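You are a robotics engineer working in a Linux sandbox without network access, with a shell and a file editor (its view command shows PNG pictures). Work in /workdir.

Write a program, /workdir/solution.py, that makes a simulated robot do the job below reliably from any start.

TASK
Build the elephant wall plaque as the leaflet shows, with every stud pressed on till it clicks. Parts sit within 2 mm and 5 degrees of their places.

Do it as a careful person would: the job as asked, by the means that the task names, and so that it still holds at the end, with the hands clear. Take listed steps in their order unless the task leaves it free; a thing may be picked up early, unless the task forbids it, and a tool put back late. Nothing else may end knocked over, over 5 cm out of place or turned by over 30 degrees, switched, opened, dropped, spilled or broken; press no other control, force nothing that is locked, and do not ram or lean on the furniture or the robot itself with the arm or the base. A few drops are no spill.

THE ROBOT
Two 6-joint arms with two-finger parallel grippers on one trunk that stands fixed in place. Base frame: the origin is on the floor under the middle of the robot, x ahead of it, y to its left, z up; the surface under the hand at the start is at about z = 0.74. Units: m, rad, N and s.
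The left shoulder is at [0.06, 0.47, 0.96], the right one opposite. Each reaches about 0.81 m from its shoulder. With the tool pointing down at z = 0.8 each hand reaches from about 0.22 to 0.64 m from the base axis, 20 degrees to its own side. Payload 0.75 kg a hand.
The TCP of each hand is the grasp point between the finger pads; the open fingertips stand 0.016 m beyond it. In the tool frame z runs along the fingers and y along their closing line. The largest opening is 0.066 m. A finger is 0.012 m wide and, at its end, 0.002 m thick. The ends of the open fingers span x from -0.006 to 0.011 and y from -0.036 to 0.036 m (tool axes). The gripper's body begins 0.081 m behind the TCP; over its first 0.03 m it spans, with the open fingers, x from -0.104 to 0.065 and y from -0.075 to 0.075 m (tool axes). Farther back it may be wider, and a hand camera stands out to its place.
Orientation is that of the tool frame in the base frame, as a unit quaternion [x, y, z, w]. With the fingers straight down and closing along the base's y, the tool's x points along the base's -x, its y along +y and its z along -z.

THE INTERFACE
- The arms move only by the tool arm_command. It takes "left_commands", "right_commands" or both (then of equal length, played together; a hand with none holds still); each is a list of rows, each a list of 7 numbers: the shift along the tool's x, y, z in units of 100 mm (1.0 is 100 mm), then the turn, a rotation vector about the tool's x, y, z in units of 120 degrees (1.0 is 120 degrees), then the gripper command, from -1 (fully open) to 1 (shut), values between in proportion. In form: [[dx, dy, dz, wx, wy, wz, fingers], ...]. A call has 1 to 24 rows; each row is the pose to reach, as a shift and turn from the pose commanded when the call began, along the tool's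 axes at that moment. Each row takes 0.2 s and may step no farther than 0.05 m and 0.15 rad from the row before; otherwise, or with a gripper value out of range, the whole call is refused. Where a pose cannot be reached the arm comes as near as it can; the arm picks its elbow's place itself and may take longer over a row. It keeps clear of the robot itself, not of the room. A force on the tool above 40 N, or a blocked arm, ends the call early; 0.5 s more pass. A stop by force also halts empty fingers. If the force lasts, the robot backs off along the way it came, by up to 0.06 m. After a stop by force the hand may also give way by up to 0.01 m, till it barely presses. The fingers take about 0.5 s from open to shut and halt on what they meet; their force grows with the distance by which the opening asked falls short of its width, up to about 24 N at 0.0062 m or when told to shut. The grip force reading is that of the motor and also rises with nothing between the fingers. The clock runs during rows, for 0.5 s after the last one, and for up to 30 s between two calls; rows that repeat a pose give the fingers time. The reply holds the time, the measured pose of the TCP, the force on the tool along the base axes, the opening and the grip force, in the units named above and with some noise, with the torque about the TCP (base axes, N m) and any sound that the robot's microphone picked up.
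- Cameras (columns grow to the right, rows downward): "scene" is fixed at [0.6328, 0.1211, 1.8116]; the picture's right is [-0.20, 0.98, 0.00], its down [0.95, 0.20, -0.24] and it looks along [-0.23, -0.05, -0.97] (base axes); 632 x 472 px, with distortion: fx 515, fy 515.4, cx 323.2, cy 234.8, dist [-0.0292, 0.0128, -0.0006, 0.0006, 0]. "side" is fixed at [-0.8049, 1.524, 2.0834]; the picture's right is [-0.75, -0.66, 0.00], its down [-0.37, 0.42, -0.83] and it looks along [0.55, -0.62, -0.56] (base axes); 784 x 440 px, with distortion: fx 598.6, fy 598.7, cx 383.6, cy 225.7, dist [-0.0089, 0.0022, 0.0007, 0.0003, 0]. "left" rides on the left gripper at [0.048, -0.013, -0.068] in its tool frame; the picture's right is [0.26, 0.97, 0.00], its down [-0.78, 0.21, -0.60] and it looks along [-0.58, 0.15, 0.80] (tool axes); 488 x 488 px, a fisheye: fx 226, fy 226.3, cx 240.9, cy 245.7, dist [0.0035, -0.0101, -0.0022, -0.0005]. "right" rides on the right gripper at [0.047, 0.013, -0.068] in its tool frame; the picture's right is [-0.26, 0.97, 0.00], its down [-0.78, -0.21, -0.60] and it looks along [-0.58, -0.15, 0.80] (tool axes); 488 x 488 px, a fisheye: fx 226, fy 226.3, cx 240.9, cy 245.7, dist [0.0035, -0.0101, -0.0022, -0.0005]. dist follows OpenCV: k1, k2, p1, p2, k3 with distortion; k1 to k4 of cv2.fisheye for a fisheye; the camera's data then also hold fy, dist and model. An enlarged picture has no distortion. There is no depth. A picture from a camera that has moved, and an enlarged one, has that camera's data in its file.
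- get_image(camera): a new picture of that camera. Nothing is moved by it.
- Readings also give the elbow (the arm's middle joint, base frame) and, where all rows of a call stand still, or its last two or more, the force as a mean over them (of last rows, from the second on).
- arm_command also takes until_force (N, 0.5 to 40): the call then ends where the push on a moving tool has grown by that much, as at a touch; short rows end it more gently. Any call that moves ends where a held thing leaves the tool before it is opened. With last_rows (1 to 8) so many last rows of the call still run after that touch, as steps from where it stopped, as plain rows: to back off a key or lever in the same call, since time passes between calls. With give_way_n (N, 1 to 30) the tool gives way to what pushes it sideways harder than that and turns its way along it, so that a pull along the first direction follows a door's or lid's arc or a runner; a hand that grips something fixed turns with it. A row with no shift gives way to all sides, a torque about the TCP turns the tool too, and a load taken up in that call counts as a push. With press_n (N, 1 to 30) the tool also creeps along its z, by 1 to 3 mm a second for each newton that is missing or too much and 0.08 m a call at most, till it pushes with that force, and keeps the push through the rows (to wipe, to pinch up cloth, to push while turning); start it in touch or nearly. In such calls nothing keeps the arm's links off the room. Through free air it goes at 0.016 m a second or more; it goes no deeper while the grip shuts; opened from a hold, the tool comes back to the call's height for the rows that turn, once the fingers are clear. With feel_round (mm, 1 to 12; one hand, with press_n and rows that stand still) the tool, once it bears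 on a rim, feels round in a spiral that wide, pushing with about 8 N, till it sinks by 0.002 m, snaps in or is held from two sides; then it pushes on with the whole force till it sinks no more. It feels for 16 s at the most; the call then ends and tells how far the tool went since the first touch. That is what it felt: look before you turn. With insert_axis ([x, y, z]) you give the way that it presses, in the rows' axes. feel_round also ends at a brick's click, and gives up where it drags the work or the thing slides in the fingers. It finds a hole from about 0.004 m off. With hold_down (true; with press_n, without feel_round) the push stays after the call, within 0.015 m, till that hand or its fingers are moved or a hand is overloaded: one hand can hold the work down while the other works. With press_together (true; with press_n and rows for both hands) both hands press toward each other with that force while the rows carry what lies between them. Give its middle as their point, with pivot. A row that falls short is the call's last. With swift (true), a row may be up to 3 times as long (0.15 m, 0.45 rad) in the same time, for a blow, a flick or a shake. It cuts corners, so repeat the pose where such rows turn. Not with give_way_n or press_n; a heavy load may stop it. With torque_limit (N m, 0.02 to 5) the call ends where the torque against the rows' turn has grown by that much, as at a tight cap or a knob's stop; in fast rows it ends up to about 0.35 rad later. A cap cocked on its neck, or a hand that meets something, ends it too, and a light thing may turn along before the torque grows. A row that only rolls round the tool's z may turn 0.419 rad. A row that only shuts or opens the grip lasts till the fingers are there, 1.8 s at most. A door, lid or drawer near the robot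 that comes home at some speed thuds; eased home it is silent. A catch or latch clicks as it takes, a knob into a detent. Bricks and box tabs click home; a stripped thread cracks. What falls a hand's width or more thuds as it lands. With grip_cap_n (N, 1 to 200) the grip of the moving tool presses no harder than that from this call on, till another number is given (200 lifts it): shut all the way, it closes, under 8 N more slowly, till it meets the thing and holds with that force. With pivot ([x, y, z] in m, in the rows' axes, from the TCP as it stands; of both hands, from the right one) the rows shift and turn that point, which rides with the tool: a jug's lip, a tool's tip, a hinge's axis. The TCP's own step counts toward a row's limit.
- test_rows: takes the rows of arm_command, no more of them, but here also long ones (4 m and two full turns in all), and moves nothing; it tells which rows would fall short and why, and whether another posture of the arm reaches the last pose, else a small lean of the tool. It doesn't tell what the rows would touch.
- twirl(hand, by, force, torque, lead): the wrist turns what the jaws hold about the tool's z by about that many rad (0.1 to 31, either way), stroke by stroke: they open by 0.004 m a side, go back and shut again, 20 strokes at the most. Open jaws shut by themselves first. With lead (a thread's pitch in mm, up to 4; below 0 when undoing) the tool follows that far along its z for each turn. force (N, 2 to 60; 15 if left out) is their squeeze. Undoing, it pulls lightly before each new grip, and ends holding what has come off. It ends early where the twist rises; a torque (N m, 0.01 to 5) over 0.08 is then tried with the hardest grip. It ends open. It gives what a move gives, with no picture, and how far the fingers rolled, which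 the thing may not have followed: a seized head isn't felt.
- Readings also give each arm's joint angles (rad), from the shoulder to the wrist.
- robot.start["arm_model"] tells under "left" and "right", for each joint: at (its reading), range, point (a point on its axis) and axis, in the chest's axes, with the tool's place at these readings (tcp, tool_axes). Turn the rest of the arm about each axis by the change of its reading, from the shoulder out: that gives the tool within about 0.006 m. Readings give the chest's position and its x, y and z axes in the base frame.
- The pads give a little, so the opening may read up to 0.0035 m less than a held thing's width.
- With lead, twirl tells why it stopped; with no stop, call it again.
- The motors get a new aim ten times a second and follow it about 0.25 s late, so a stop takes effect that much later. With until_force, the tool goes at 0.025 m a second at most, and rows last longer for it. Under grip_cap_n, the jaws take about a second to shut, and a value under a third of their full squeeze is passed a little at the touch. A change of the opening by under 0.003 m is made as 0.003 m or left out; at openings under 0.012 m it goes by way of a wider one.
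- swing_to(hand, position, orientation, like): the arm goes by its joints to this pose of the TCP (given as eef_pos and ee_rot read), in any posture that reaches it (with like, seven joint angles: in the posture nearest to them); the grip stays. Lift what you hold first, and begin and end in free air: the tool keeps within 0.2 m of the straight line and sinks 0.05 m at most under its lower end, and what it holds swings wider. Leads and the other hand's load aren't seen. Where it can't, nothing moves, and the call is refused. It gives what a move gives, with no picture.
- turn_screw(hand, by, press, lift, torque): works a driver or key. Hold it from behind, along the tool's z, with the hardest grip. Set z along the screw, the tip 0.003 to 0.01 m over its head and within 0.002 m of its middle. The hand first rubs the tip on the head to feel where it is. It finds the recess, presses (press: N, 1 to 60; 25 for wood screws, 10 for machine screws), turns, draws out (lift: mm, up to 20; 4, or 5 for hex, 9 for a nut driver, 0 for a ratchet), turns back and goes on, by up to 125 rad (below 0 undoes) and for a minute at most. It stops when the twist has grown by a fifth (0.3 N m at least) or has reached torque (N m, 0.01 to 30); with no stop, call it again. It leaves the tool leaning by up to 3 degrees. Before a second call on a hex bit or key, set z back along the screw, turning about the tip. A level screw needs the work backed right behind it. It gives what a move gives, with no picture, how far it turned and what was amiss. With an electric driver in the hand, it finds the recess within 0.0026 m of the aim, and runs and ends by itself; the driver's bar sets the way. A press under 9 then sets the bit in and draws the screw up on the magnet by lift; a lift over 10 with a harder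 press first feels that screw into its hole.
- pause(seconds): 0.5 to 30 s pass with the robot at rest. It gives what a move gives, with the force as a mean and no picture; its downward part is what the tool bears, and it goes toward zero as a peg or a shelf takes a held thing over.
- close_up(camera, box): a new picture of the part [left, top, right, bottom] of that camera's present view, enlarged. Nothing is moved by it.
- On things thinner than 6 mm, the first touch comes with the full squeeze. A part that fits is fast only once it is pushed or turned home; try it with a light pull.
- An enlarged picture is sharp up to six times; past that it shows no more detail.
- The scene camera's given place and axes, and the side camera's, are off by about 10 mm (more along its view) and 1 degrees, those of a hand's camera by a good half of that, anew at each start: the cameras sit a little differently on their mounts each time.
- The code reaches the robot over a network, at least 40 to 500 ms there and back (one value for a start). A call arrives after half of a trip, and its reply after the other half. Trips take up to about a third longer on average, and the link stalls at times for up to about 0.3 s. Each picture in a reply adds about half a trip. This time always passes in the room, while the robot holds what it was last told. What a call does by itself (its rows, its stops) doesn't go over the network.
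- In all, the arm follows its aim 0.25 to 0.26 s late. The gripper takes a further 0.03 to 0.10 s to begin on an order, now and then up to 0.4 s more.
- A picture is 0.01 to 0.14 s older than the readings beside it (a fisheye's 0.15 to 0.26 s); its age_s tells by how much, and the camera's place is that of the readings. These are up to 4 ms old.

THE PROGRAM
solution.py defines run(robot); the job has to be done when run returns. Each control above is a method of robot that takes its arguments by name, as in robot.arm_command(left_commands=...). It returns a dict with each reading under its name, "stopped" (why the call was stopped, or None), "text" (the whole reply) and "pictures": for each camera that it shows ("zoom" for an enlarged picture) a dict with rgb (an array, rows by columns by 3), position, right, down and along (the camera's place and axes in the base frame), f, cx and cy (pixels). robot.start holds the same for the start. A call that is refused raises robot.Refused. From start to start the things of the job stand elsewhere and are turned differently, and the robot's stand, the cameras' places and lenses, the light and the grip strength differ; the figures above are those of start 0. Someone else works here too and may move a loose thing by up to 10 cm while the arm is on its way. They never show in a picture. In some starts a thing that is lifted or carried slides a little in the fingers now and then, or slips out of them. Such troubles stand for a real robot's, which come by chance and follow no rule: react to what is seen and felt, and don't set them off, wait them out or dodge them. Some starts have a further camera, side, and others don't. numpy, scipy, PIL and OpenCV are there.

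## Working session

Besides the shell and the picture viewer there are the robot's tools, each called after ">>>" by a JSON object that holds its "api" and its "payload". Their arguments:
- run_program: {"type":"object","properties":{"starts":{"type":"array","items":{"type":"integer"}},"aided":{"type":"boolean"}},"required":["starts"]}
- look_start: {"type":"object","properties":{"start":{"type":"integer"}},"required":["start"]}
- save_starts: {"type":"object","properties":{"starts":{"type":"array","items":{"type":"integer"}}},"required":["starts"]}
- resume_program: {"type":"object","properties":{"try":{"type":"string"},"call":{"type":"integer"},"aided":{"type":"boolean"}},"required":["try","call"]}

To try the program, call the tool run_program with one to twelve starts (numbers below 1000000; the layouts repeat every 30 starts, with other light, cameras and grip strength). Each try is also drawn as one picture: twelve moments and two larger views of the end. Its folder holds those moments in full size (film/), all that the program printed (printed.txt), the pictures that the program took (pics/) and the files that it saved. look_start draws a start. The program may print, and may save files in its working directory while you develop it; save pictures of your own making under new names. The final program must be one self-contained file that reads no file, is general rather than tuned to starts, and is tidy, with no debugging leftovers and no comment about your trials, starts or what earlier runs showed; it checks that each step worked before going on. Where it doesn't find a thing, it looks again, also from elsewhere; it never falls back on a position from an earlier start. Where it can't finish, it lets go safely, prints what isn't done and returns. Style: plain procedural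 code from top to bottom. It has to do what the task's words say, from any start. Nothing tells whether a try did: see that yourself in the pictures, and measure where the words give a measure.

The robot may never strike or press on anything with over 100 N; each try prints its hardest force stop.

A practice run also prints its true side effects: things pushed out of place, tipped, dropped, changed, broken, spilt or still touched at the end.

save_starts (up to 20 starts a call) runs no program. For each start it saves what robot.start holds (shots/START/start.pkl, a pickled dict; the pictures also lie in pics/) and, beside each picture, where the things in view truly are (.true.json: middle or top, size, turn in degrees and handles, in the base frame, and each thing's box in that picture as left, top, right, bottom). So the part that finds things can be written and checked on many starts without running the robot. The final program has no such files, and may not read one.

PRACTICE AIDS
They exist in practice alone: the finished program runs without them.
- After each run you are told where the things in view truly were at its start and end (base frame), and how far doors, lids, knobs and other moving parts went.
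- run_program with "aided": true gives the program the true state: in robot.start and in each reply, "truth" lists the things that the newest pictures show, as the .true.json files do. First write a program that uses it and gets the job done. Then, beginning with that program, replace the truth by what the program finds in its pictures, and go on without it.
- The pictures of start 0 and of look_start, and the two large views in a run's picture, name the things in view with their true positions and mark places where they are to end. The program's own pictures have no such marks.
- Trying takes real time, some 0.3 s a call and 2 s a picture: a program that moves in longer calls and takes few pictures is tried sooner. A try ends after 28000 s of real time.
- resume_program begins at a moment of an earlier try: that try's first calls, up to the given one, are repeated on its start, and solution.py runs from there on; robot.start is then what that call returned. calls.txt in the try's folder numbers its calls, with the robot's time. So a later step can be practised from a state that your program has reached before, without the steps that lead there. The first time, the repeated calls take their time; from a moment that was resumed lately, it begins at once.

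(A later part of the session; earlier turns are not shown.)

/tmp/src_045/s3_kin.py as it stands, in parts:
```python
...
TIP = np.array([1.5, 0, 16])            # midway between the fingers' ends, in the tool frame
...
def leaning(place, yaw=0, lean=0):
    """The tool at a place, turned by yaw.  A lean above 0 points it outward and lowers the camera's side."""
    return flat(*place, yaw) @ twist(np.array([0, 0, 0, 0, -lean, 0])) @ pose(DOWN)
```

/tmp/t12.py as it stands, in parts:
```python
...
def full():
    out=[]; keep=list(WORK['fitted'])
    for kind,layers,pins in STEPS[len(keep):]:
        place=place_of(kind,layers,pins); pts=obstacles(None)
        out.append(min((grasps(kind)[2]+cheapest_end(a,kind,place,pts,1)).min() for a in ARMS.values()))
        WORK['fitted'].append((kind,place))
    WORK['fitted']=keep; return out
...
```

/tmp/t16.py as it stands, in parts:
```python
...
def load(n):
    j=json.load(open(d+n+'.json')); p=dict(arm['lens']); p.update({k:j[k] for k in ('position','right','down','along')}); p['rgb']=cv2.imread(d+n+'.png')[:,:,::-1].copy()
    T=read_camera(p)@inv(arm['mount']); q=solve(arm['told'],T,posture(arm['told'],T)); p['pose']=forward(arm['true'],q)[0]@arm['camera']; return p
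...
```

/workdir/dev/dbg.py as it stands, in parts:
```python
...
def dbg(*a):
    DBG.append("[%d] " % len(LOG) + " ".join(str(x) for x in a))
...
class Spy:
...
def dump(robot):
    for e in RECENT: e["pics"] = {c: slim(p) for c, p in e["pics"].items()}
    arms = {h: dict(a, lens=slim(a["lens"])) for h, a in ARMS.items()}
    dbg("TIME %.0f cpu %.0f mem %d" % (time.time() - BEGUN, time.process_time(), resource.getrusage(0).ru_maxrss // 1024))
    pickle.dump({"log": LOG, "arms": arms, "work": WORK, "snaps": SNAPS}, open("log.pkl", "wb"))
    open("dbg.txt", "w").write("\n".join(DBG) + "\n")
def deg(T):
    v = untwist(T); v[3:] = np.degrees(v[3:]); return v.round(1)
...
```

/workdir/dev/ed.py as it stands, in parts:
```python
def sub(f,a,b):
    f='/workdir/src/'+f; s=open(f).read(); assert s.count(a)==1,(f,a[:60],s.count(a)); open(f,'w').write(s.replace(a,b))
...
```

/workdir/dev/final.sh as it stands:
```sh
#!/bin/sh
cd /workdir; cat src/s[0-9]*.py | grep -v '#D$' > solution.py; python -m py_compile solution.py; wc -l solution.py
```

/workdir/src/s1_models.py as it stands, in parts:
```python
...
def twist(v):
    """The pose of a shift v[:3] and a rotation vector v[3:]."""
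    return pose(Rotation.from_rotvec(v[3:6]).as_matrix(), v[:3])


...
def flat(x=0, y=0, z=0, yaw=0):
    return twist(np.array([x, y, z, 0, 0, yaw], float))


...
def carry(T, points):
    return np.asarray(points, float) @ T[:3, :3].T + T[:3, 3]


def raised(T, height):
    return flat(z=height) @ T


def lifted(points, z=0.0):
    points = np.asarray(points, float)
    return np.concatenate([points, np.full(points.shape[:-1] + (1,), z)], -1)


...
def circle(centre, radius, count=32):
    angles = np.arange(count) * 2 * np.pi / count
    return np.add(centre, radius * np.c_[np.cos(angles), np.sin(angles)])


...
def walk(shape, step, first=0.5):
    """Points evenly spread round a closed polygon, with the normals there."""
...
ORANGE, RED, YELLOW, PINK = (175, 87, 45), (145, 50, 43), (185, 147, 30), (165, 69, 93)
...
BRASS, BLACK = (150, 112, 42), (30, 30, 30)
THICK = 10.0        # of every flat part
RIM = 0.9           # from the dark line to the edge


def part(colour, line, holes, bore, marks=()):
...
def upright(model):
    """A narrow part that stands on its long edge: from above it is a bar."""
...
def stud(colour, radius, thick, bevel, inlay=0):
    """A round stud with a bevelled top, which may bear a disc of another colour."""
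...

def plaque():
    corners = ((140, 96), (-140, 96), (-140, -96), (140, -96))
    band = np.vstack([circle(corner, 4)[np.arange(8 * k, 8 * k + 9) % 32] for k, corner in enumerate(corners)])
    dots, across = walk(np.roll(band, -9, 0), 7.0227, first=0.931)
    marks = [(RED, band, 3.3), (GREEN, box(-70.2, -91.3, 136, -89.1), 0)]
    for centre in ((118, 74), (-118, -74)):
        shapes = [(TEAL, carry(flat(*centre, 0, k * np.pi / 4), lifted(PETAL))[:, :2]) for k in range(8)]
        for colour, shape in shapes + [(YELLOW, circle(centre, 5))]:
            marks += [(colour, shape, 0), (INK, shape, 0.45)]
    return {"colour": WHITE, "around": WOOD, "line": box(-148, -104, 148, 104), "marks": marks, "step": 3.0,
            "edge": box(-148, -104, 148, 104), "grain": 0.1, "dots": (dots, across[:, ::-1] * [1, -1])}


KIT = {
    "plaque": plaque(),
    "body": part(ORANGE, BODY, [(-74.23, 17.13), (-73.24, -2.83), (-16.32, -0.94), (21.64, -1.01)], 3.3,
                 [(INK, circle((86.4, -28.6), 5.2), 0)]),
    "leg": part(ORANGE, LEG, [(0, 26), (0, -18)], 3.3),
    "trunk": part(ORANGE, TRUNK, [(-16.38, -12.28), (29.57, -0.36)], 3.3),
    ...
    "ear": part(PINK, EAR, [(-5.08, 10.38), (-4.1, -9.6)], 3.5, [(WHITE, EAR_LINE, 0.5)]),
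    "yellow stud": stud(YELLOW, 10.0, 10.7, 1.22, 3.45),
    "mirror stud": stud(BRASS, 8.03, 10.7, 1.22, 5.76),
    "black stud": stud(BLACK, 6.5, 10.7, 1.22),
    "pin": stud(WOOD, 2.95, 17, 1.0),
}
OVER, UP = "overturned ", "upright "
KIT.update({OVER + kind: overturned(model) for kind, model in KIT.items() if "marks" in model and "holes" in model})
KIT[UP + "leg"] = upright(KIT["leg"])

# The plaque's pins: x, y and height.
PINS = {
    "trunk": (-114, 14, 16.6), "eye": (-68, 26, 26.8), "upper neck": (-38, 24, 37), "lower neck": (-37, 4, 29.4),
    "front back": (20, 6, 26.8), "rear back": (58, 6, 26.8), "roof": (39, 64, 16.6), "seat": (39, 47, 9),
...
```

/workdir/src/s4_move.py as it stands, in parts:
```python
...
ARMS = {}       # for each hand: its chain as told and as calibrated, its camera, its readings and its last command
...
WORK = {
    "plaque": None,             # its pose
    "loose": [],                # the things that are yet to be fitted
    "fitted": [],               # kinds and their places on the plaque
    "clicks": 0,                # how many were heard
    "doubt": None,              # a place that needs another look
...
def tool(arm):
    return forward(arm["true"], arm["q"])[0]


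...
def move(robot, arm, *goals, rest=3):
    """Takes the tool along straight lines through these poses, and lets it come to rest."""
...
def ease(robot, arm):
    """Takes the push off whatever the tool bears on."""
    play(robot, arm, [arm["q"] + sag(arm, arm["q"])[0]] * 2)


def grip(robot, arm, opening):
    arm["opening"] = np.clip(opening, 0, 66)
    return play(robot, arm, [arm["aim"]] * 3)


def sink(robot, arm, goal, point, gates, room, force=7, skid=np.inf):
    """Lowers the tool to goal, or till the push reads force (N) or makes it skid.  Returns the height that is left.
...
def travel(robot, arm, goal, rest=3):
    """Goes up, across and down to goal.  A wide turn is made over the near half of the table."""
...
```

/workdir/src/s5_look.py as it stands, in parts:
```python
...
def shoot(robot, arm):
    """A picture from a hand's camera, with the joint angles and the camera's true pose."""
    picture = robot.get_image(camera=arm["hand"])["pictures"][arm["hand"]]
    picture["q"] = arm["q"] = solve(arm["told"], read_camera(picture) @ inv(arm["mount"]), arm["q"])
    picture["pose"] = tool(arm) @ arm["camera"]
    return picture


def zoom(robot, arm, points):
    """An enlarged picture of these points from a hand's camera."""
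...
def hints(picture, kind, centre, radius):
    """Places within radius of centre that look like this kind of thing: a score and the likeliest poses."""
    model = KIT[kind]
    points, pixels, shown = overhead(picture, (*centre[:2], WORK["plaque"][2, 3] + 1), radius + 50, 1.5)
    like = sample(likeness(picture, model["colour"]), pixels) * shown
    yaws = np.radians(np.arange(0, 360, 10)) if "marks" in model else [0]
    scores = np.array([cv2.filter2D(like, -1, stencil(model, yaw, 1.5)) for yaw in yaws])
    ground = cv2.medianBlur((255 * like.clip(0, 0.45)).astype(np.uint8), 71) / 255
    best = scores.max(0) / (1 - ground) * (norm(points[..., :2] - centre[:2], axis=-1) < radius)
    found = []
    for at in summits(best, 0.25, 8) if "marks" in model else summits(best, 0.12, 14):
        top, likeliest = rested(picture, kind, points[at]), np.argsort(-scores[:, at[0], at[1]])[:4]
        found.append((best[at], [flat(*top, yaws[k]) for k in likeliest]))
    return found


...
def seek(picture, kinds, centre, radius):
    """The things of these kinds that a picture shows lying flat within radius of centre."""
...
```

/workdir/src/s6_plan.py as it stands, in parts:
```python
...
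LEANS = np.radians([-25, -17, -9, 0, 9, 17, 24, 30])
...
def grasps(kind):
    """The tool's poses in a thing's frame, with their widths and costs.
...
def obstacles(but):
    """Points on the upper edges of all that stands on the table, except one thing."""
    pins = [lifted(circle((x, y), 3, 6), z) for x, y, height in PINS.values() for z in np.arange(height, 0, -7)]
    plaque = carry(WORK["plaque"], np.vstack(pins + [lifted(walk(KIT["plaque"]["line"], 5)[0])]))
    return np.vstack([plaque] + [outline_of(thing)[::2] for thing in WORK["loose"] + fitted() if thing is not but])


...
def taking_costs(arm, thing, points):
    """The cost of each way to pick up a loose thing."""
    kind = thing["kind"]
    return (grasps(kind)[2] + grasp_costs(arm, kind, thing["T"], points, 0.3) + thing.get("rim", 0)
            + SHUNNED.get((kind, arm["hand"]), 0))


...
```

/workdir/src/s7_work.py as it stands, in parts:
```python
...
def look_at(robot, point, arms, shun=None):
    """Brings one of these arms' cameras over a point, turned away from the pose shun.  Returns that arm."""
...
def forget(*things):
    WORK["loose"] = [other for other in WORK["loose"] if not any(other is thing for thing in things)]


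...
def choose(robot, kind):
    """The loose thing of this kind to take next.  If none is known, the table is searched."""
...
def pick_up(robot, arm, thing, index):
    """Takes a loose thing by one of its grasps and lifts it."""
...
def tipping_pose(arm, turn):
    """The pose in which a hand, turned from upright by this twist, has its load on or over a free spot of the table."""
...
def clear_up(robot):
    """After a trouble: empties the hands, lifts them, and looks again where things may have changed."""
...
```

```bash
cd /workdir && cat src/s4_move.py; cat dev/dbg.py dev/rest.py dev/y4.py dev/util.py dev/show.py
```

```text
# ---------------------------------------------------------------- moving

ARMS = {}       # for each hand: its chain as told and as calibrated, its camera, its readings and its last command
SHUNNED = {}    # for a kind of thing and a hand: an added cost for each grasp, after a trouble
WORK = {
    "plaque": None,             # its pose
    "loose": [],                # the things that are yet to be fitted
    "fitted": [],               # kinds and their places on the plaque
    "clicks": 0,                # how many were heard
    "doubt": None,              # a place that needs another look
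    "tried": [],                # places where the held thing couldn't be laid down
    "tipped": [],               # poses in which it couldn't be tipped over
    "missed": [],               # things that a close look didn't bear out
    "dropped": set(),           # the kinds that have fallen out of the fingers
    "vacant": [],               # places off the plaque from which things were taken
    "slides": [],               # how far the hands have slid the plaque, each time
}


def set_up(robot):
    for hand in ("left", "right"):
        chain = read_chain(robot.start, hand)
        lens = robot.start["pictures"][hand]
        mount = inv(read_tool(robot.start, hand)) @ read_camera(lens)
        ARMS[hand] = {"hand": hand, "told": chain, "true": chain, "mount": mount, "camera": mount,
                      "lens": lens, "opening": 66, "way": np.zeros(6), "load": None, "thing": None}
    note(robot.start)
    for arm in ARMS.values():
        arm["aim"] = arm["q"] + sag(arm, arm["q"])[0]
    for model in KIT.values():
        if "marks" in model:
            prepare(model)


def note(reply):
    """Keeps a reply's readings.  The joint angles are coarse, so the tool's pose is blended into them."""
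    for hand, arm in ARMS.items():
        q = np.array(reply[hand + "_joint angles"])[JOINTS]
        T, jacobian = forward(arm["told"], q)
        weights = 0.0007 / np.repeat([0.1, 0.0008], 3)
        rows, misses = jacobian * weights[:, None], gap(T, read_tool(reply, hand)) * weights
        arm["q"] = q + np.linalg.solve(rows.T @ rows + np.eye(6), rows.T @ misses)
        arm["width"], arm["push"] = 1000 * reply[hand + "_gripper_width"], reply[hand + "_ft_force"][2]
    WORK["clicks"] += any(sound in str(reply.get("heard", "")) for sound in ("snap", "click"))
    if reply.get("heard"): dbg("HEARD", reply["heard"])  #D


def tool(arm):
    return forward(arm["true"], arm["q"])[0]


def sag(arm, q):
    """How far each joint's command has to lie beyond q for the arm's weight, and how far for its friction."""
    lever = -forward(arm["told"], q)[1][2, 1] / 500
    return (np.array([0, 9.8 - 29.4 * lever, -9, 0, 0, 0]) / 1000,
            np.array([5.5, 15.2 * lever - 2.8, 7, 2, 2.5, 4.5]) / 1000)


def play(robot, arm, aims):
    """Sends joint commands as rows, split where a step would be too long.  Returns the last reply."""
    path = [arm["aim"]]
    for aim in aims:
        step = gap(forward(arm["told"], path[-1])[0], forward(arm["told"], aim)[0])
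        path += list(np.linspace(path[-1], aim, int(max(norm(step[:3]) / 42, norm(step[3:]) / 0.135)) + 2)[1:])
    for first in range(1, len(path), 24):
        base = inv(forward(arm["told"], arm["aim"])[0])
        steps = [untwist(base @ forward(arm["told"], aim)[0]) for aim in path[first:first + 24]]
        rows = [np.r_[v[:3] / 100, v[3:] / np.radians(120), 1 - arm["opening"] / 33] for v in steps]
        reply = robot.arm_command(**{arm["hand"] + "_commands": np.round(rows, 5).tolist()})
        note(reply)
        arm["aim"] = arm["q"] if reply["stopped"] else path[first:first + 24][-1]
        for reason in [reply[key] for key in reply if "out of reach" in key]:
            arm["aim"], reply = arm["q"] + sag(arm, arm["q"])[0], dict(reply, stopped=reason)
        if reply["stopped"]:
            dbg("STOPPED", reply["stopped"])  #D
            break
    return reply


def move(robot, arm, *goals, rest=3):
    """Takes the tool along straight lines through these poses, and lets it come to rest."""
    path, aims = [arm["q"]], []
    for goal in goals:
        path += line(arm["true"], path[-1], goal)
    for before, q in zip(path, path[1:]):
        arm["way"] = np.clip(arm["way"] + (q - before) / 0.002, -1, 1)
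        weight, friction = sag(arm, q)
        aims.append(q + weight + arm["way"] * friction)
    stopped = play(robot, arm, aims + aims[-1:] * rest)["stopped"]
    if "robot's body" in str(stopped):      # close to its stand the robot lets an arm go no further
        play(robot, arm, [solve(arm["told"], flat(x=35) @ forward(arm["told"], arm["aim"])[0], arm["aim"])] * 4)
    if stopped or np.abs(arm["q"] - path[-1]).max() > 0.3:
        raise RuntimeError(f"the {arm['hand']} arm didn't get to its goal ({stopped or 'it went astray'})")
    if rest:
        weight, friction = sag(arm, arm["q"])
        slack = np.clip(arm["aim"] - arm["q"] - weight, -friction - 0.008, friction + 0.008)
        arm["aim"] = arm["q"] + weight + 0.6 * slack + 0.4 * arm["way"] * friction


def nudge(robot, arm, shift):
    """Shifts the command without any turn, which the arm follows most truly."""
    count = int(norm(shift) / 8) + 1
    start = forward(arm["told"], arm["aim"])[0]
    shift = start[:3, :3] @ forward(arm["true"], arm["aim"])[0][:3, :3].T @ shift
    aims = [solve(arm["told"], flat(*shift * (k + 1) / count) @ start, arm["aim"]) for k in range(count)]
    return play(robot, arm, aims + aims[-1:])


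def ease(robot, arm):
    """Takes the push off whatever the tool bears on."""
    play(robot, arm, [arm["q"] + sag(arm, arm["q"])[0]] * 2)


def grip(robot, arm, opening):
    arm["opening"] = np.clip(opening, 0, 66)
    return play(robot, arm, [arm["aim"]] * 3)


def sink(robot, arm, goal, point, gates, room, force=7, skid=np.inf):
    """Lowers the tool to goal, or till the push reads force (N) or makes it skid.  Returns the height that is left.

    It steers a point that rides with the tool.  A gate is a height at which something could be met;
    there the point has to be in line to within room."""
    waits = []
    for _ in range(48):
        T, jacobian = forward(arm["true"], arm["q"])
        miss = carry(goal, point) - carry(T, point)
        height, miss = -miss[2], miss * [1, 1, 0]
        TRACE.append("%.1f/%.1f/%.0f" % (height, norm(miss), arm["push"]))  #D
        if height < 0.7 or arm["push"] > force + max(0, stretch(arm["true"], T) - 520) / 25:
            break
        if arm["push"] > 5.5 and norm(miss) > skid and height < max(gates):
            break
        if gates and height < max(gates) - 2:
            miss = miss * max(0, 1 - 0.4 / (norm(miss) + 1e-9))
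        gate = max([gate for gate in gates if gate < height + 1], default=None)
        if gate is None:
            drop = min(height + 0.3, np.clip(stretch(arm["true"], T) / 70, 3.5, 7) if arm["push"] < 5 else 3)
        elif height > gate + 5:
            drop = min(height - gate - 3.5, 7)
        elif norm(miss) > room and waits.count(gate) < 9:
            drop, waits = 0.4 * (height > gate + 1.6), waits + [gate]
        else:
            drop = min(max(height - gate, 0) + 3, height + 0.3)
        across = jacobian[:3, 0] / norm(jacobian[:3, 0])
        shift = np.clip(0.45 * miss, -3, 3) - [0, 0, drop]
        if abs(miss @ across) > 0.25:
            way = np.sign(miss @ across)
            shift += (way - arm["way"][0]) * 0.0039 * jacobian[:3, 0]
            arm["way"][0] = way
        if nudge(robot, arm, shift)["stopped"]:
            raise RuntimeError(f"the {arm['hand']} arm was stopped on its way down")
    dbg("sink s%.0f" % stretch(arm["true"], tool(arm)), " ".join(TRACE)); TRACE.clear()  #D
    return height


def bearing_on(arm, point, forces):
    """How far beyond its place each soft joint has to be commanded for these forces at a point of the tool."""
    T, jacobian = forward(arm["true"], arm["q"])
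    return np.asarray(forces) @ (jacobian[:3] + np.cross(jacobian[3:].T, T[:3, :3] @ point).T) / STIFFNESS


def wriggle(robot, arm, point):
    """Bears lightly on a point of the tool and leans to all sides, so that a hole slips over its pin's bevel."""
    slack = arm["q"] + sag(arm, arm["q"])[0]
    leans = np.vstack([circle((0, 0), 1.6, 14), np.zeros((2, 2))])
    before = carry(tool(arm), point)  #D
    play(robot, arm, list(slack + bearing_on(arm, point, lifted(leans, -10))))
    dbg("wriggle", carry(tool(arm), point) - before, arm["push"])  #D


def press(robot, arm, point, force, depth):
    """Pushes a point of the tool straight down, harder each time, till a click, this force (N) or this depth."""
    clicks, start, slack, sunk = WORK["clicks"], tool(arm), arm["aim"] - arm["q"], 0
    for push in np.arange(4, force + 8, 4):
        aim = solve(arm["true"], raised(start, -sunk), arm["q"]) + slack + bearing_on(arm, point, (0, 0, -push))
        reply = play(robot, arm, [aim] * 2)
        sunk = carry(start, point)[2] - carry(tool(arm), point)[2]
        TRACE.append("%.1f(%.1f,%.1f)%.0fN" % (sunk, *(carry(tool(arm), point) - carry(start, point))[:2], arm["push"]))  #D
        if reply["stopped"] or WORK["clicks"] > clicks or arm["push"] > force or sunk > depth:
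            break
    dbg("press", " ".join(TRACE)); TRACE.clear()  #D
    ease(robot, arm)


def drag(robot, arm, shift):
    """Moves the tool level in small steps, with whatever it bears on.  Stops if it jams."""
    goal = flat(*shift, -0.3) @ tool(arm)
    for _ in range(24):
        miss = gap(tool(arm), goal)[:3]
        TRACE.append("%s%.0f" % (miss.round(), arm["push"]))  #D
        done = miss[:2] @ shift < 2 * norm(shift) or arm["push"] > 21
        if done or nudge(robot, arm, np.clip(0.7 * miss, -4, 4))["stopped"]:
            break
    dbg("drag", " ".join(TRACE)); TRACE.clear()  #D


def travel(robot, arm, goal, rest=3):
    """Goes up, across and down to goal.  A wide turn is made over the near half of the table."""
    start, stops = tool(arm), []
    wide = norm(gap(start, goal)[3:]) > 0.5
    for T in (start, goal):
        T = raised(T, max(0, WORK["plaque"][2, 3] + 62 - carry(T, TIP)[2]))
        stops.append([T, flat(x=(np.clip(T[0, 3], 285, WORK["plaque"][0, 3] - 20) - T[0, 3]) * wide) @ T])
    way = [start] + stops[0] + stops[1][::-1] + [goal]
    move(robot, arm, *[T for before, T in zip(way, way[1:]) if T is goal or norm(gap(before, T)) > 2], rest=rest)


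def flipped(arm):
    return arm["q"][4] < 0 or abs(arm["q"][3]) > 2 or tool(arm)[2, 2] > -0.4


def park(robot, arm):
    """Takes a hand up and back to its own side, out of the other's way.  A wrist that has flipped is swung back."""
    home = leaning(arm["told"]["points"][1] * [1, 0.9, 0] + [240, 0, 950])
    if flipped(arm):
        nudge(robot, arm, np.array([0, 0, 100]))
        note(robot.swing_to(hand=arm["hand"], position=(home[:3, 3] / 1000).tolist(), orientation=[0, 1, 0, 0],
                            like=np.insert(posture(arm["told"], home), 2, 0).tolist()))
        arm["aim"] = posture(arm["told"], home)
    elif norm(gap(tool(arm), home)[:3]) > 30:
        if WORK["plaque"] is None:
            move(robot, arm, home, rest=0)
        else:
            travel(robot, arm, home, rest=0)


def take_turn(robot, arm):
    for other in ARMS.values():
        if other is not arm:
            park(robot, other)


# ---- debugging aids (stripped from the final build)
import pickle, time, resource
np.set_printoptions(precision=2, suppress=True, linewidth=200)
TRACE, LOG, DBG, SNAPS, RECENT, BEGUN = [], [], [], {}, [], time.time()
LIMIT = 6000
def dbg(*a):
    DBG.append("[%d] " % len(LOG) + " ".join(str(x) for x in a))
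def slim(p):
    return {k: v for k, v in p.items() if isinstance(k, str) and k != "rgb"}
class Spy:
    def __init__(s, robot): s.robot = robot; s.start = robot.start; s.Refused = robot.Refused
    def __getattr__(s, name):
        def f(**k):
            if time.time() - BEGUN > LIMIT: raise KeyboardInterrupt("time limit")
            r = getattr(s.robot, name)(**k)
            LOG.append({"name": name, "args": k, "reply": {a: b for a, b in r.items() if a not in ("pictures", "text")}, "pics": dict(r.get("pictures") or {}),
                        "plaque": WORK["plaque"], "q": {h: (a["q"], a.get("aim")) for h, a in ARMS.items()}})
            if LOG[-1]["pics"]: RECENT.append(LOG[-1])
            while len(RECENT) > 4:
                e = RECENT.pop(0); e["pics"] = {c: slim(p) for c, p in e["pics"].items()}
            if len(LOG) % 50 == 0:
                dbg("TIME %.0f cpu %.0f mem %d" % (time.time() - BEGUN, time.process_time(), resource.getrusage(0).ru_maxrss // 1024))
                open("dbg.txt", "w").write("\n".join(DBG) + "\n")
            return r
        return f
def dump(robot):
    for e in RECENT: e["pics"] = {c: slim(p) for c, p in e["pics"].items()}
    arms = {h: dict(a, lens=slim(a["lens"])) for h, a in ARMS.items()}
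    dbg("TIME %.0f cpu %.0f mem %d" % (time.time() - BEGUN, time.process_time(), resource.getrusage(0).ru_maxrss // 1024))
    pickle.dump({"log": LOG, "arms": arms, "work": WORK, "snaps": SNAPS}, open("log.pkl", "wb"))
    open("dbg.txt", "w").write("\n".join(DBG) + "\n")
def deg(T):
    v = untwist(T); v[3:] = np.degrees(v[3:]); return v.round(1)
def snapshot():
    SNAPS[len(LOG)] = pickle.dumps(({h: dict(a, lens=slim(a["lens"])) for h, a in ARMS.items()}, WORK))
def restore(text):
    import base64
    arms, work = pickle.loads(base64.b64decode(text)); ARMS.update(arms); WORK.update(work)
    for m in KIT.values():
        if "marks" in m: prepare(m)
def run(robot):
    robot = Spy(robot)
    try:
        restore(SNAP)
        del STEPS[20:]
        build(robot)
    except BaseException as e:
        import traceback; print(traceback.format_exc()[-600:])
    finally:
        dump(robot)
job = run
_rng = np.random.default_rng()
KINDS = ["leg"] * 6
def tilts(robot, kind):
    r = robot.get_image(camera="scene")
    return [(t["centre"], t.get("tilt")) for t in r.get("truth", []) if kind in t["name"] and t.get("tilt", 0) > 25]
def upset(robot, kind, on_edge):
    thing = choose(robot, kind); poses = grasps(kind)[0]
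    costs = np.array([taking_costs(arm, thing, obstacles(thing)) for arm in ARMS.values()])
    costs += 30 * (np.arange(len(poses)) % len(LEANS) != (3 if on_edge else 0))
    if on_edge: costs += 30 * (np.abs(poses[:, 0, 1]) < 0.9)
    which, index = np.unravel_index(costs.argmin(), costs.shape); arm = list(ARMS.values())[which]
    pick_up(robot, arm, thing, index)
    turn = np.array([0, 0, 0, _rng.choice([-1.45, 1.45]), 0, 0]) if on_edge else np.array([0, 0, 0, 0, -1.55, 0])
    end = tipping_pose(arm, turn); above = raised(end @ twist(-turn), 70)
    travel(robot, arm, above, rest=0); move(robot, arm, raised(end, 45), raised(end, 20)); sink(robot, arm, end, TIP, [], 3); ease(robot, arm)
    grip(robot, arm, 66 if not on_edge else 40)
    WORK["doubt"], arm["load"], arm["thing"] = end[:3, 3], None, None
    forget(thing); WORK["dropped"].add(kind)
    move(robot, arm, raised(end @ flat(z=-40), 20), raised(end @ flat(z=-40), 70), above)
    clear_up(robot)
def build(robot):
    for n, kind in enumerate(KINDS):
        todo, troubled = True, False
        for k in range(8):
            try:
                if troubled: clear_up(robot); troubled = False
                if todo:
                    todo = False; upset(robot, kind, True); dbg("UPSET", kind, tilts(robot, kind))
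                odd = [t for t in WORK["loose"] if t["kind"].endswith(kind) and t["kind"] != kind]
                if not odd:
                    dbg("FLAT after", k, "known", known(kind), "of", needed(kind)); break
                turn_over(robot, odd[0]); dbg("TURNED", kind, tilts(robot, kind))
            except (RuntimeError, robot.Refused) as trouble:
                dbg("TROUBLE", trouble); troubled = True
def run(robot):
    robot = Spy(robot)
    try:
        job(robot)
    except BaseException as e:
        import traceback; print(traceback.format_exc()[-600:])
    finally:
        dump(robot)
import json,pickle,sys,os,time,glob
import numpy as np
for f in sorted(glob.glob('/workdir/src/s[0-9]*.py'))+['/workdir/dev/dbg.py']: exec(compile(open(f).read(),f,'exec'))
np.set_printoptions(precision=2, suppress=True, linewidth=200)
def deg6(T):
    v=untwist(T); v[3:]=np.degrees(v[3:]); return v
def overlay(p,items,scale=1):
    im=cv2.resize(p['rgb'][:,:,::-1],None,fx=scale,fy=scale,interpolation=cv2.INTER_CUBIC)
    for model,fit in items:
        T=inv(p['pose'])@fit['T']
        if 'sites' in model and not fit.get('outline'): S=model['sites']
        else:
            eye,rims,n=inv(T)[:3,3],model['rims'],model['outward']; S=rims[(((rims-eye)*eye[2]/(eye[2]-rims[...,2:]))*n).sum(-1).argmax(0),np.arange(len(n))]
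        uv=(project(p,carry(T,S))+.5)*scale-.5; g=np.zeros(len(uv),bool); g[[i for i in fit.get('good',[]) if i<len(g)]]=True
        for q,ok in zip(uv,g): cv2.circle(im,tuple(np.round(q*16).astype(int)),12,(0,255,0) if ok else (255,0,0),-1,cv2.LINE_AA,4)
    return im
def grid(ims,n=3,size=None):
    if size: ims=[cv2.resize(i,(size,size),interpolation=cv2.INTER_AREA) for i in ims]
    ims=list(ims)+[np.zeros_like(ims[0])]*(-len(ims)%n); cv2.imwrite('/tmp/a.png',np.vstack([np.hstack(ims[i:i+n]) for i in range(0,len(ims),n)]))
def last(k=1): return sorted(glob.glob('/workdir/runs/*'))[-k]
def truth(s):
    th={}
    for f in glob.glob(f'/workdir/shots/{s}/pics/*.true.json'):
        for t in json.load(open(f))['things']: th[(t['name'],tuple(t['centre']))]=t
    return list(th.values())
def loadlog(d):
    d='/workdir/runs/'+os.path.basename(d)
    D=pickle.load(open(d+'/log.pkl','rb')); ARMS.update(D['arms']); WORK.update(D['work']); SNAPS.update(D.get('snaps',{}))
    if 'sites' not in KIT['plaque']: [prepare(m) for m in KIT.values() if 'marks' in m]
    files=sorted((f for f in glob.glob(d+'/pics/*.png') if not os.path.basename(f).startswith('000_')),key=lambda f:int(os.path.basename(f).split('_')[0]))
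    es=[e for e in D["log"] if e["pics"]]
    for f,e in zip(files[len(files)-len(es):],es): e["file"]=f
    return D['log']
def pic(e):
    c,p=list(e['pics'].items())[0]; p=dict(p)
    p['rgb']=cv2.imdecode(p['png'],1) if 'png' in p else cv2.imread(e['file'])[:,:,::-1].copy()
    return p
def plot(series,title='',w=260,h=220):
    im=np.full((h,w,3),255,np.uint8); P=np.vstack([np.c_[x,y] for x,y,c in series]); lo,hi=P.min(0),P.max(0); sp=np.maximum(hi-lo,1e-9)
    f=lambda p:np.round((p-lo)/sp*[w-20,-(h-40)]+[10,h-20]).astype(int)
    z=f(np.zeros(2)); cv2.line(im,(0,z[1]),(w,z[1]),(200,200,200)); cv2.line(im,(z[0],0),(z[0],h),(200,200,200))
    for x,y,c in series:
        for p in f(np.c_[x,y]): cv2.circle(im,tuple(map(int,p)),1,c,-1)
    cv2.putText(im,'%s y %.3g..%.3g'%(title,lo[1],hi[1]),(2,12),0,.4,(0,0,0)); cv2.putText(im,'x %.3g..%.3g'%(lo[0],hi[0]),(2,h-5),0,.4,(0,0,0)); cv2.rectangle(im,(0,0),(w-1,h-1),(0,0,0))
    return im
from util import *
# show.py run calls [n]: pictures of these calls (a-b,c,...) with fits
S=int(os.environ.get("S",400)); ims=[]
args=sys.argv[1:]; n=int(args.pop()) if len(args)%2 else 3
for run,calls in zip(args[::2],args[1::2]):
    L=loadlog(run); want=[i for c in calls.split(',') for i in range(int(c.split('-')[0]),int(c.split('-')[-1])+1)]
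    for i in want:
        e=L[i-1] if i<=len(L) else None
        if e and e['pics']:
            p=pic(e); items=[]
            if 'fit' in p and not os.environ.get('RAW'): items=[(KIT[p['fit'][0]],p['fit'][1])]
            im=overlay(p,items); im=cv2.resize(im,(S,S),interpolation=cv2.INTER_AREA); cv2.putText(im,str(i),(5,20),0,.7,(0,255,255),2); ims.append(im)
grid(ims,n)
```

```bash
cd /workdir && sh dev/final.sh && cp solution.py /tmp/final_056.py && rm -rf /tmp/src_056 && cp -r src /tmp/src_056 && S=400 RAW=1 python dev/show.py 056_start133 990-1030 4 && python - <<'E'
import pickle
D=pickle.load(open('runs/056_start133/log.pkl','rb')); print(sorted(D['snaps']))
D=pickle.load(open('runs/056_start136/log.pkl','rb')); print(sorted(D['snaps']))
E
```

```text
2005 solution.py
[82, 161, 227, 288, 327, 359, 434, 488, 531, 573, 611, 686, 728, 786, 835, 909, 985, 1144, 1221]
[80, 165, 205, 251, 306, 473, 536, 578, 623, 663]
```

View /tmp/a.png

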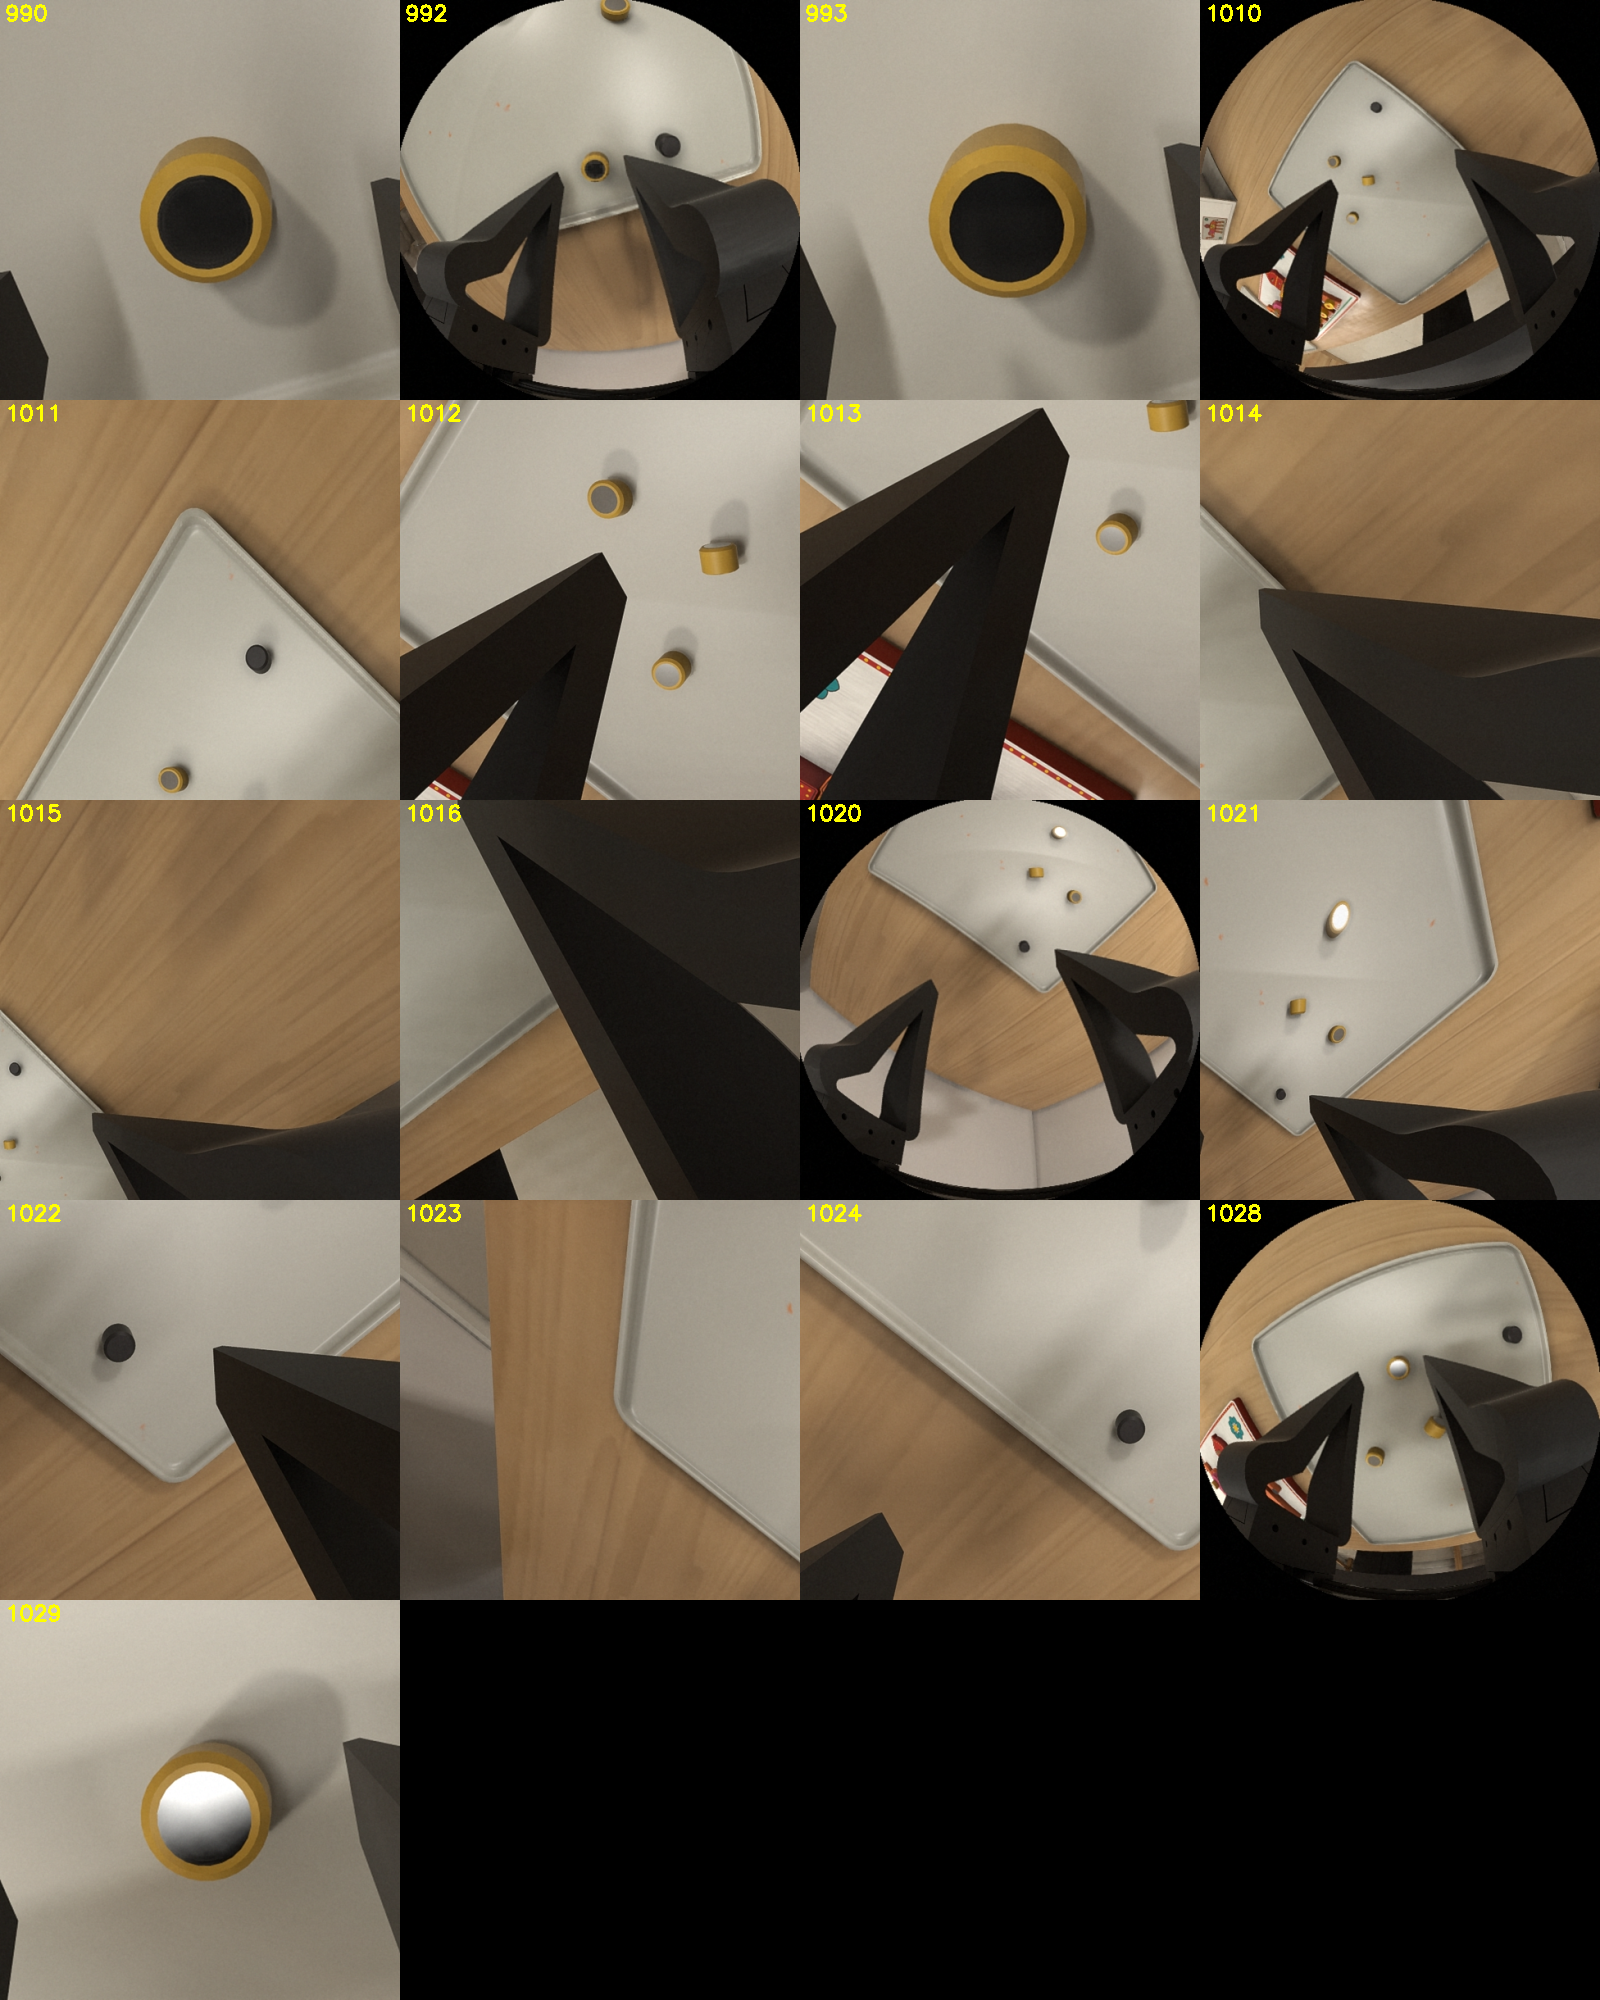

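```bash
cd /workdir; cat > dev/e_.py <<'E'
from ed import *
sub('s1_models.py','''def plaque():
''','''def toppled(model):
    """A stud that lies on its side, its top toward x."""
    radius, half = model["radius"], model["thick"] / 2
    side = np.array([(-half, radius), (half - BEVEL, radius), (half, radius - BEVEL)])
    edge, outward = walk(np.vstack([side * [1, -1], side[::-1]]), 0.5)
    girth = np.interp(edge[:, 0], *side.T)
    angle, turns = np.arccos(np.clip(edge[:, 1] / girth, -1, 1)), np.linspace(-1, 1, 10)[:, None]
    angles = np.where(np.abs(outward[:, 0]) > 0.9, angle * np.sign(turns), angle + turns)
    rims = np.stack(np.broadcast_arrays(edge[:, 0], girth * np.cos(angles), girth * np.sin(angles) - radius), -1)
    arc = np.linspace(-0.9, 0.9, 24)
    crease = np.c_[np.full(24, half - BEVEL), radius * np.sin(arc), radius * (np.cos(arc) - 1)]
    upper = np.c_[edge, np.maximum(girth * np.sin(angle) - radius, -5)]
    return {"colour": model["colour"], "edge": edge, "thick": 2 * radius, "holes": np.zeros((1, 2)), "rims": rims,
            "outward": lifted(outward), "sites": np.vstack([upper, crease]), "top": (1, 0, 0),
            "normals": lifted(np.vstack([outward, np.tile((1, 0), (24, 1))])), "leans": np.radians([-35, -22, 25, 38]),
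            "pinches": [((0, 0), angle, 2 * radius, 0) for angle in (np.pi / 2, -np.pi / 2)]}


def plaque():
''')
sub('s1_models.py','''RIM = 0.9           # from the dark line to the edge
''','''RIM = 0.9           # from the dark line to the edge
BEVEL = 1.22        # round the top of a stud
''')
sub('s1_models.py','''    "yellow stud": stud(YELLOW, 10.0, 10.7, 1.22, 3.45),
    "mirror stud": stud(BRASS, 8.03, 10.7, 1.22, 5.76),
    "black stud": stud(BLACK, 6.5, 10.7, 1.22),
''','''    "yellow stud": stud(YELLOW, 10.0, 10.7, BEVEL, 3.45),
    "mirror stud": stud(BRASS, 8.03, 10.7, BEVEL, 5.76),
    "black stud": stud(BLACK, 6.5, 10.7, BEVEL),
''')
sub('s1_models.py','''OVER, UP = "overturned ", "upright "
''','''OVER, UP, SIDE = "overturned ", "upright ", "toppled "
''')
sub('s1_models.py','''KIT[UP + "leg"] = upright(KIT["leg"])
''','''KIT[UP + "leg"] = upright(KIT["leg"])
for name in ("yellow stud", "mirror stud", "black stud"):
    KIT[SIDE + name] = toppled(KIT[name])
    KIT[OVER + name] = dict(stud(KIT[name]["colour"], KIT[name]["radius"], 9.5, 0, 3.0), leans=np.radians([-35, 38]))
''')
E
(cd dev && python e_.py) && cat > dev/y6.py <<'E'
job = run
_rng = np.random.default_rng()
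def tilts(robot, kind="stud"):
    r = robot.get_image(camera="scene")
    return [(t["centre"], t.get("tilt")) for t in r.get("truth", []) if kind in t["name"] and t.get("tilt", 0) > 25]
def tip(robot, arm, turn):
    end = tipping_pose(arm, turn); above = raised(end @ twist(-turn), 70)
    travel(robot, arm, above, rest=0); move(robot, arm, raised(end, 45), raised(end, 20)); sink(robot, arm, end, TIP, [], 3); ease(robot, arm)
    T = tool(arm) @ arm["load"]; thing = arm["thing"]
    dbg("TIPPED", thing["kind"], deg(T), "tip z", carry(tool(arm), TIP))
    grip(robot, arm, arm["width"] + 12)
    arm["load"], arm["thing"] = None, None
    move(robot, arm, raised(end @ flat(z=-40), 20), raised(end @ flat(z=-40), 70), above)
    return T
def views(robot, arm, kind, point):
    grip(robot, arm, 40)
    arm = look_at(robot, point, [arm]); p = shoot(robot, arm); z = zoom(robot, arm, point + lifted(circle((0, 0), 70))); z["what"] = (kind, point, "far")
    found = seek(z, [SIDE + kind, OVER + kind], point, 50)
    dbg("FOUND", [(t["kind"], round(t["merit"], 2), deg(t["T"])) for t in found])
    return found
def close(robot, arm, thing):
    costs = taking_costs(arm, thing, obstacles(thing))
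    for index in [k for k in _rng.permutation(np.flatnonzero(np.isfinite(costs)))[:3]]:
        travel(robot, arm, raised(thing["T"] @ grasps(thing["kind"])[0][index], 38))
        z = zoom(robot, arm, carry(thing["T"], KIT[thing["kind"]]["rims"].reshape(-1, 3))); z["what"] = (thing["kind"], thing["T"], "close")
def build(robot):
    for kind in ["mirror stud", "yellow stud", "black stud"]:
      try:
        thing = choose(robot, kind); poses = grasps(kind)[0]
        costs = np.array([taking_costs(arm, thing, obstacles(thing)) for arm in ARMS.values()])
        costs += 30 * (np.arange(len(poses)) % len(LEANS) != 0)
        which, index = np.unravel_index(costs.argmin(), costs.shape); arm = list(ARMS.values())[which]
        pick_up(robot, arm, thing, index); forget(thing)
        T = tip(robot, arm, np.array([0, 0, 0, 0, -1.15, 0])); dbg("UPSET", kind, tilts(robot))
        point = carry(T, (0, 0, -5)); found = [t for t in views(robot, arm, kind, point) if t["kind"].startswith(SIDE)]
        thing = max(found, key=lambda t: t["merit"])
        if thing["T"][:3, 0] @ T[:3, 2] < 0: thing["T"] = thing["T"] @ flat(yaw=np.pi)
        close(robot, arm, thing)
        poses = grasps(thing["kind"])[0]
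        costs = taking_costs(arm, thing, obstacles(thing)) + 30 * (poses[:, 0, 2] < 0) + 10 * (np.abs(poses[:, 0, 2]) < 0.5)
        index = costs.argmin(); dbg("second", costs)
        pick_up(robot, arm, thing, index)
        T = tip(robot, arm, np.array([0, 0, 0, 0, 1.27 * np.sign(poses[index][2, 0] * -1), 0])); dbg("UPSET2", kind, tilts(robot))
        point = carry(T, (0, 0, -8)); found = views(robot, arm, kind, point)
        thing = max(found, key=lambda t: t["merit"]) if found else {"kind": OVER + kind, "T": flat(*point[:2], 755)}
        close(robot, arm, thing); WORK["loose"].append(dict(thing, kind="pin", merit=0.1))
      except Exception as e:
        import traceback; dbg("TROUBLE", traceback.format_exc()[-300:]); clear_up(robot)
def run(robot):
    robot = Spy(robot)
    try:
        job(robot)
    except BaseException as e:
        import traceback; print(traceback.format_exc()[-600:])
    finally:
        dump(robot)
E
python - <<'E'
import sys; sys.path.insert(0,'/workdir/dev')
from util import *
for lean in (-0.6,0.6):
    T=leaning((0,0,0),0,lean); print(lean,T[:3,0],T[:3,2], (T@twist(np.array([0,0,0,0,-1.2,0])))[:3,2], (T@twist(np.array([0,0,0,0,1.2,0])))[:3,2])
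g=grasps(SIDE+'mirror stud'); print(g[0][:,:3,2], g[0][:,2,0], g[0][:,:3,3], g[2])
E
```

```text
-0.6 [-0.83  0.    0.56] [-0.56  0.   -0.83] [ 0.56  0.   -0.83] [-0.97  0.    0.23]
0.6 [-0.83  0.   -0.56] [ 0.56  0.   -0.83] [0.97 0.   0.23] [-0.56  0.   -0.83]
[[-0.57  0.   -0.82]
 [-0.37  0.   -0.93]
 [ 0.42  0.   -0.91]
 [ 0.62  0.   -0.79]
 [ 0.57  0.   -0.82]
 [ 0.37  0.   -0.93]
 [-0.42 -0.   -0.91]
 [-0.62 -0.   -0.79]] [ 0.57  0.37 -0.42 -0.62  0.57  0.37 -0.42 -0.62] [[ 8.97  0.    2.21]
 [ 6.45  0.    2.95]
 [-4.35  0.    4.12]
 [-7.13  0.    3.77]
 [-8.97 -0.    2.21]
 [-6.45 -0.    2.95]
 [ 4.35  0.    4.12]
 [ 7.13  0.    3.77]] [1.49 0.59 2.61 6.03 1.49 0.59 2.61 6.03]
```

```bash
cd /workdir && cat > dev/e_.py <<'E'
from ed import *
sub('s5_look.py','''    yaws = np.radians(np.arange(0, 360, 10)) if "marks" in model else [0]
    scores = np.array([cv2.filter2D(like''','''    yaws = np.radians(np.arange(0, 360, 10) if "marks" in model else [0] if "radius" in model else [0, 45, 90, 135])
    scores = np.array([cv2.filter2D(like''')
E
(cd dev && python e_.py) && sh dev/mk.sh y6.py && rm -rf runs/046* runs/05[013]* runs/056_start13[245789] runs/056_start14*
```

```text
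(no output)
```

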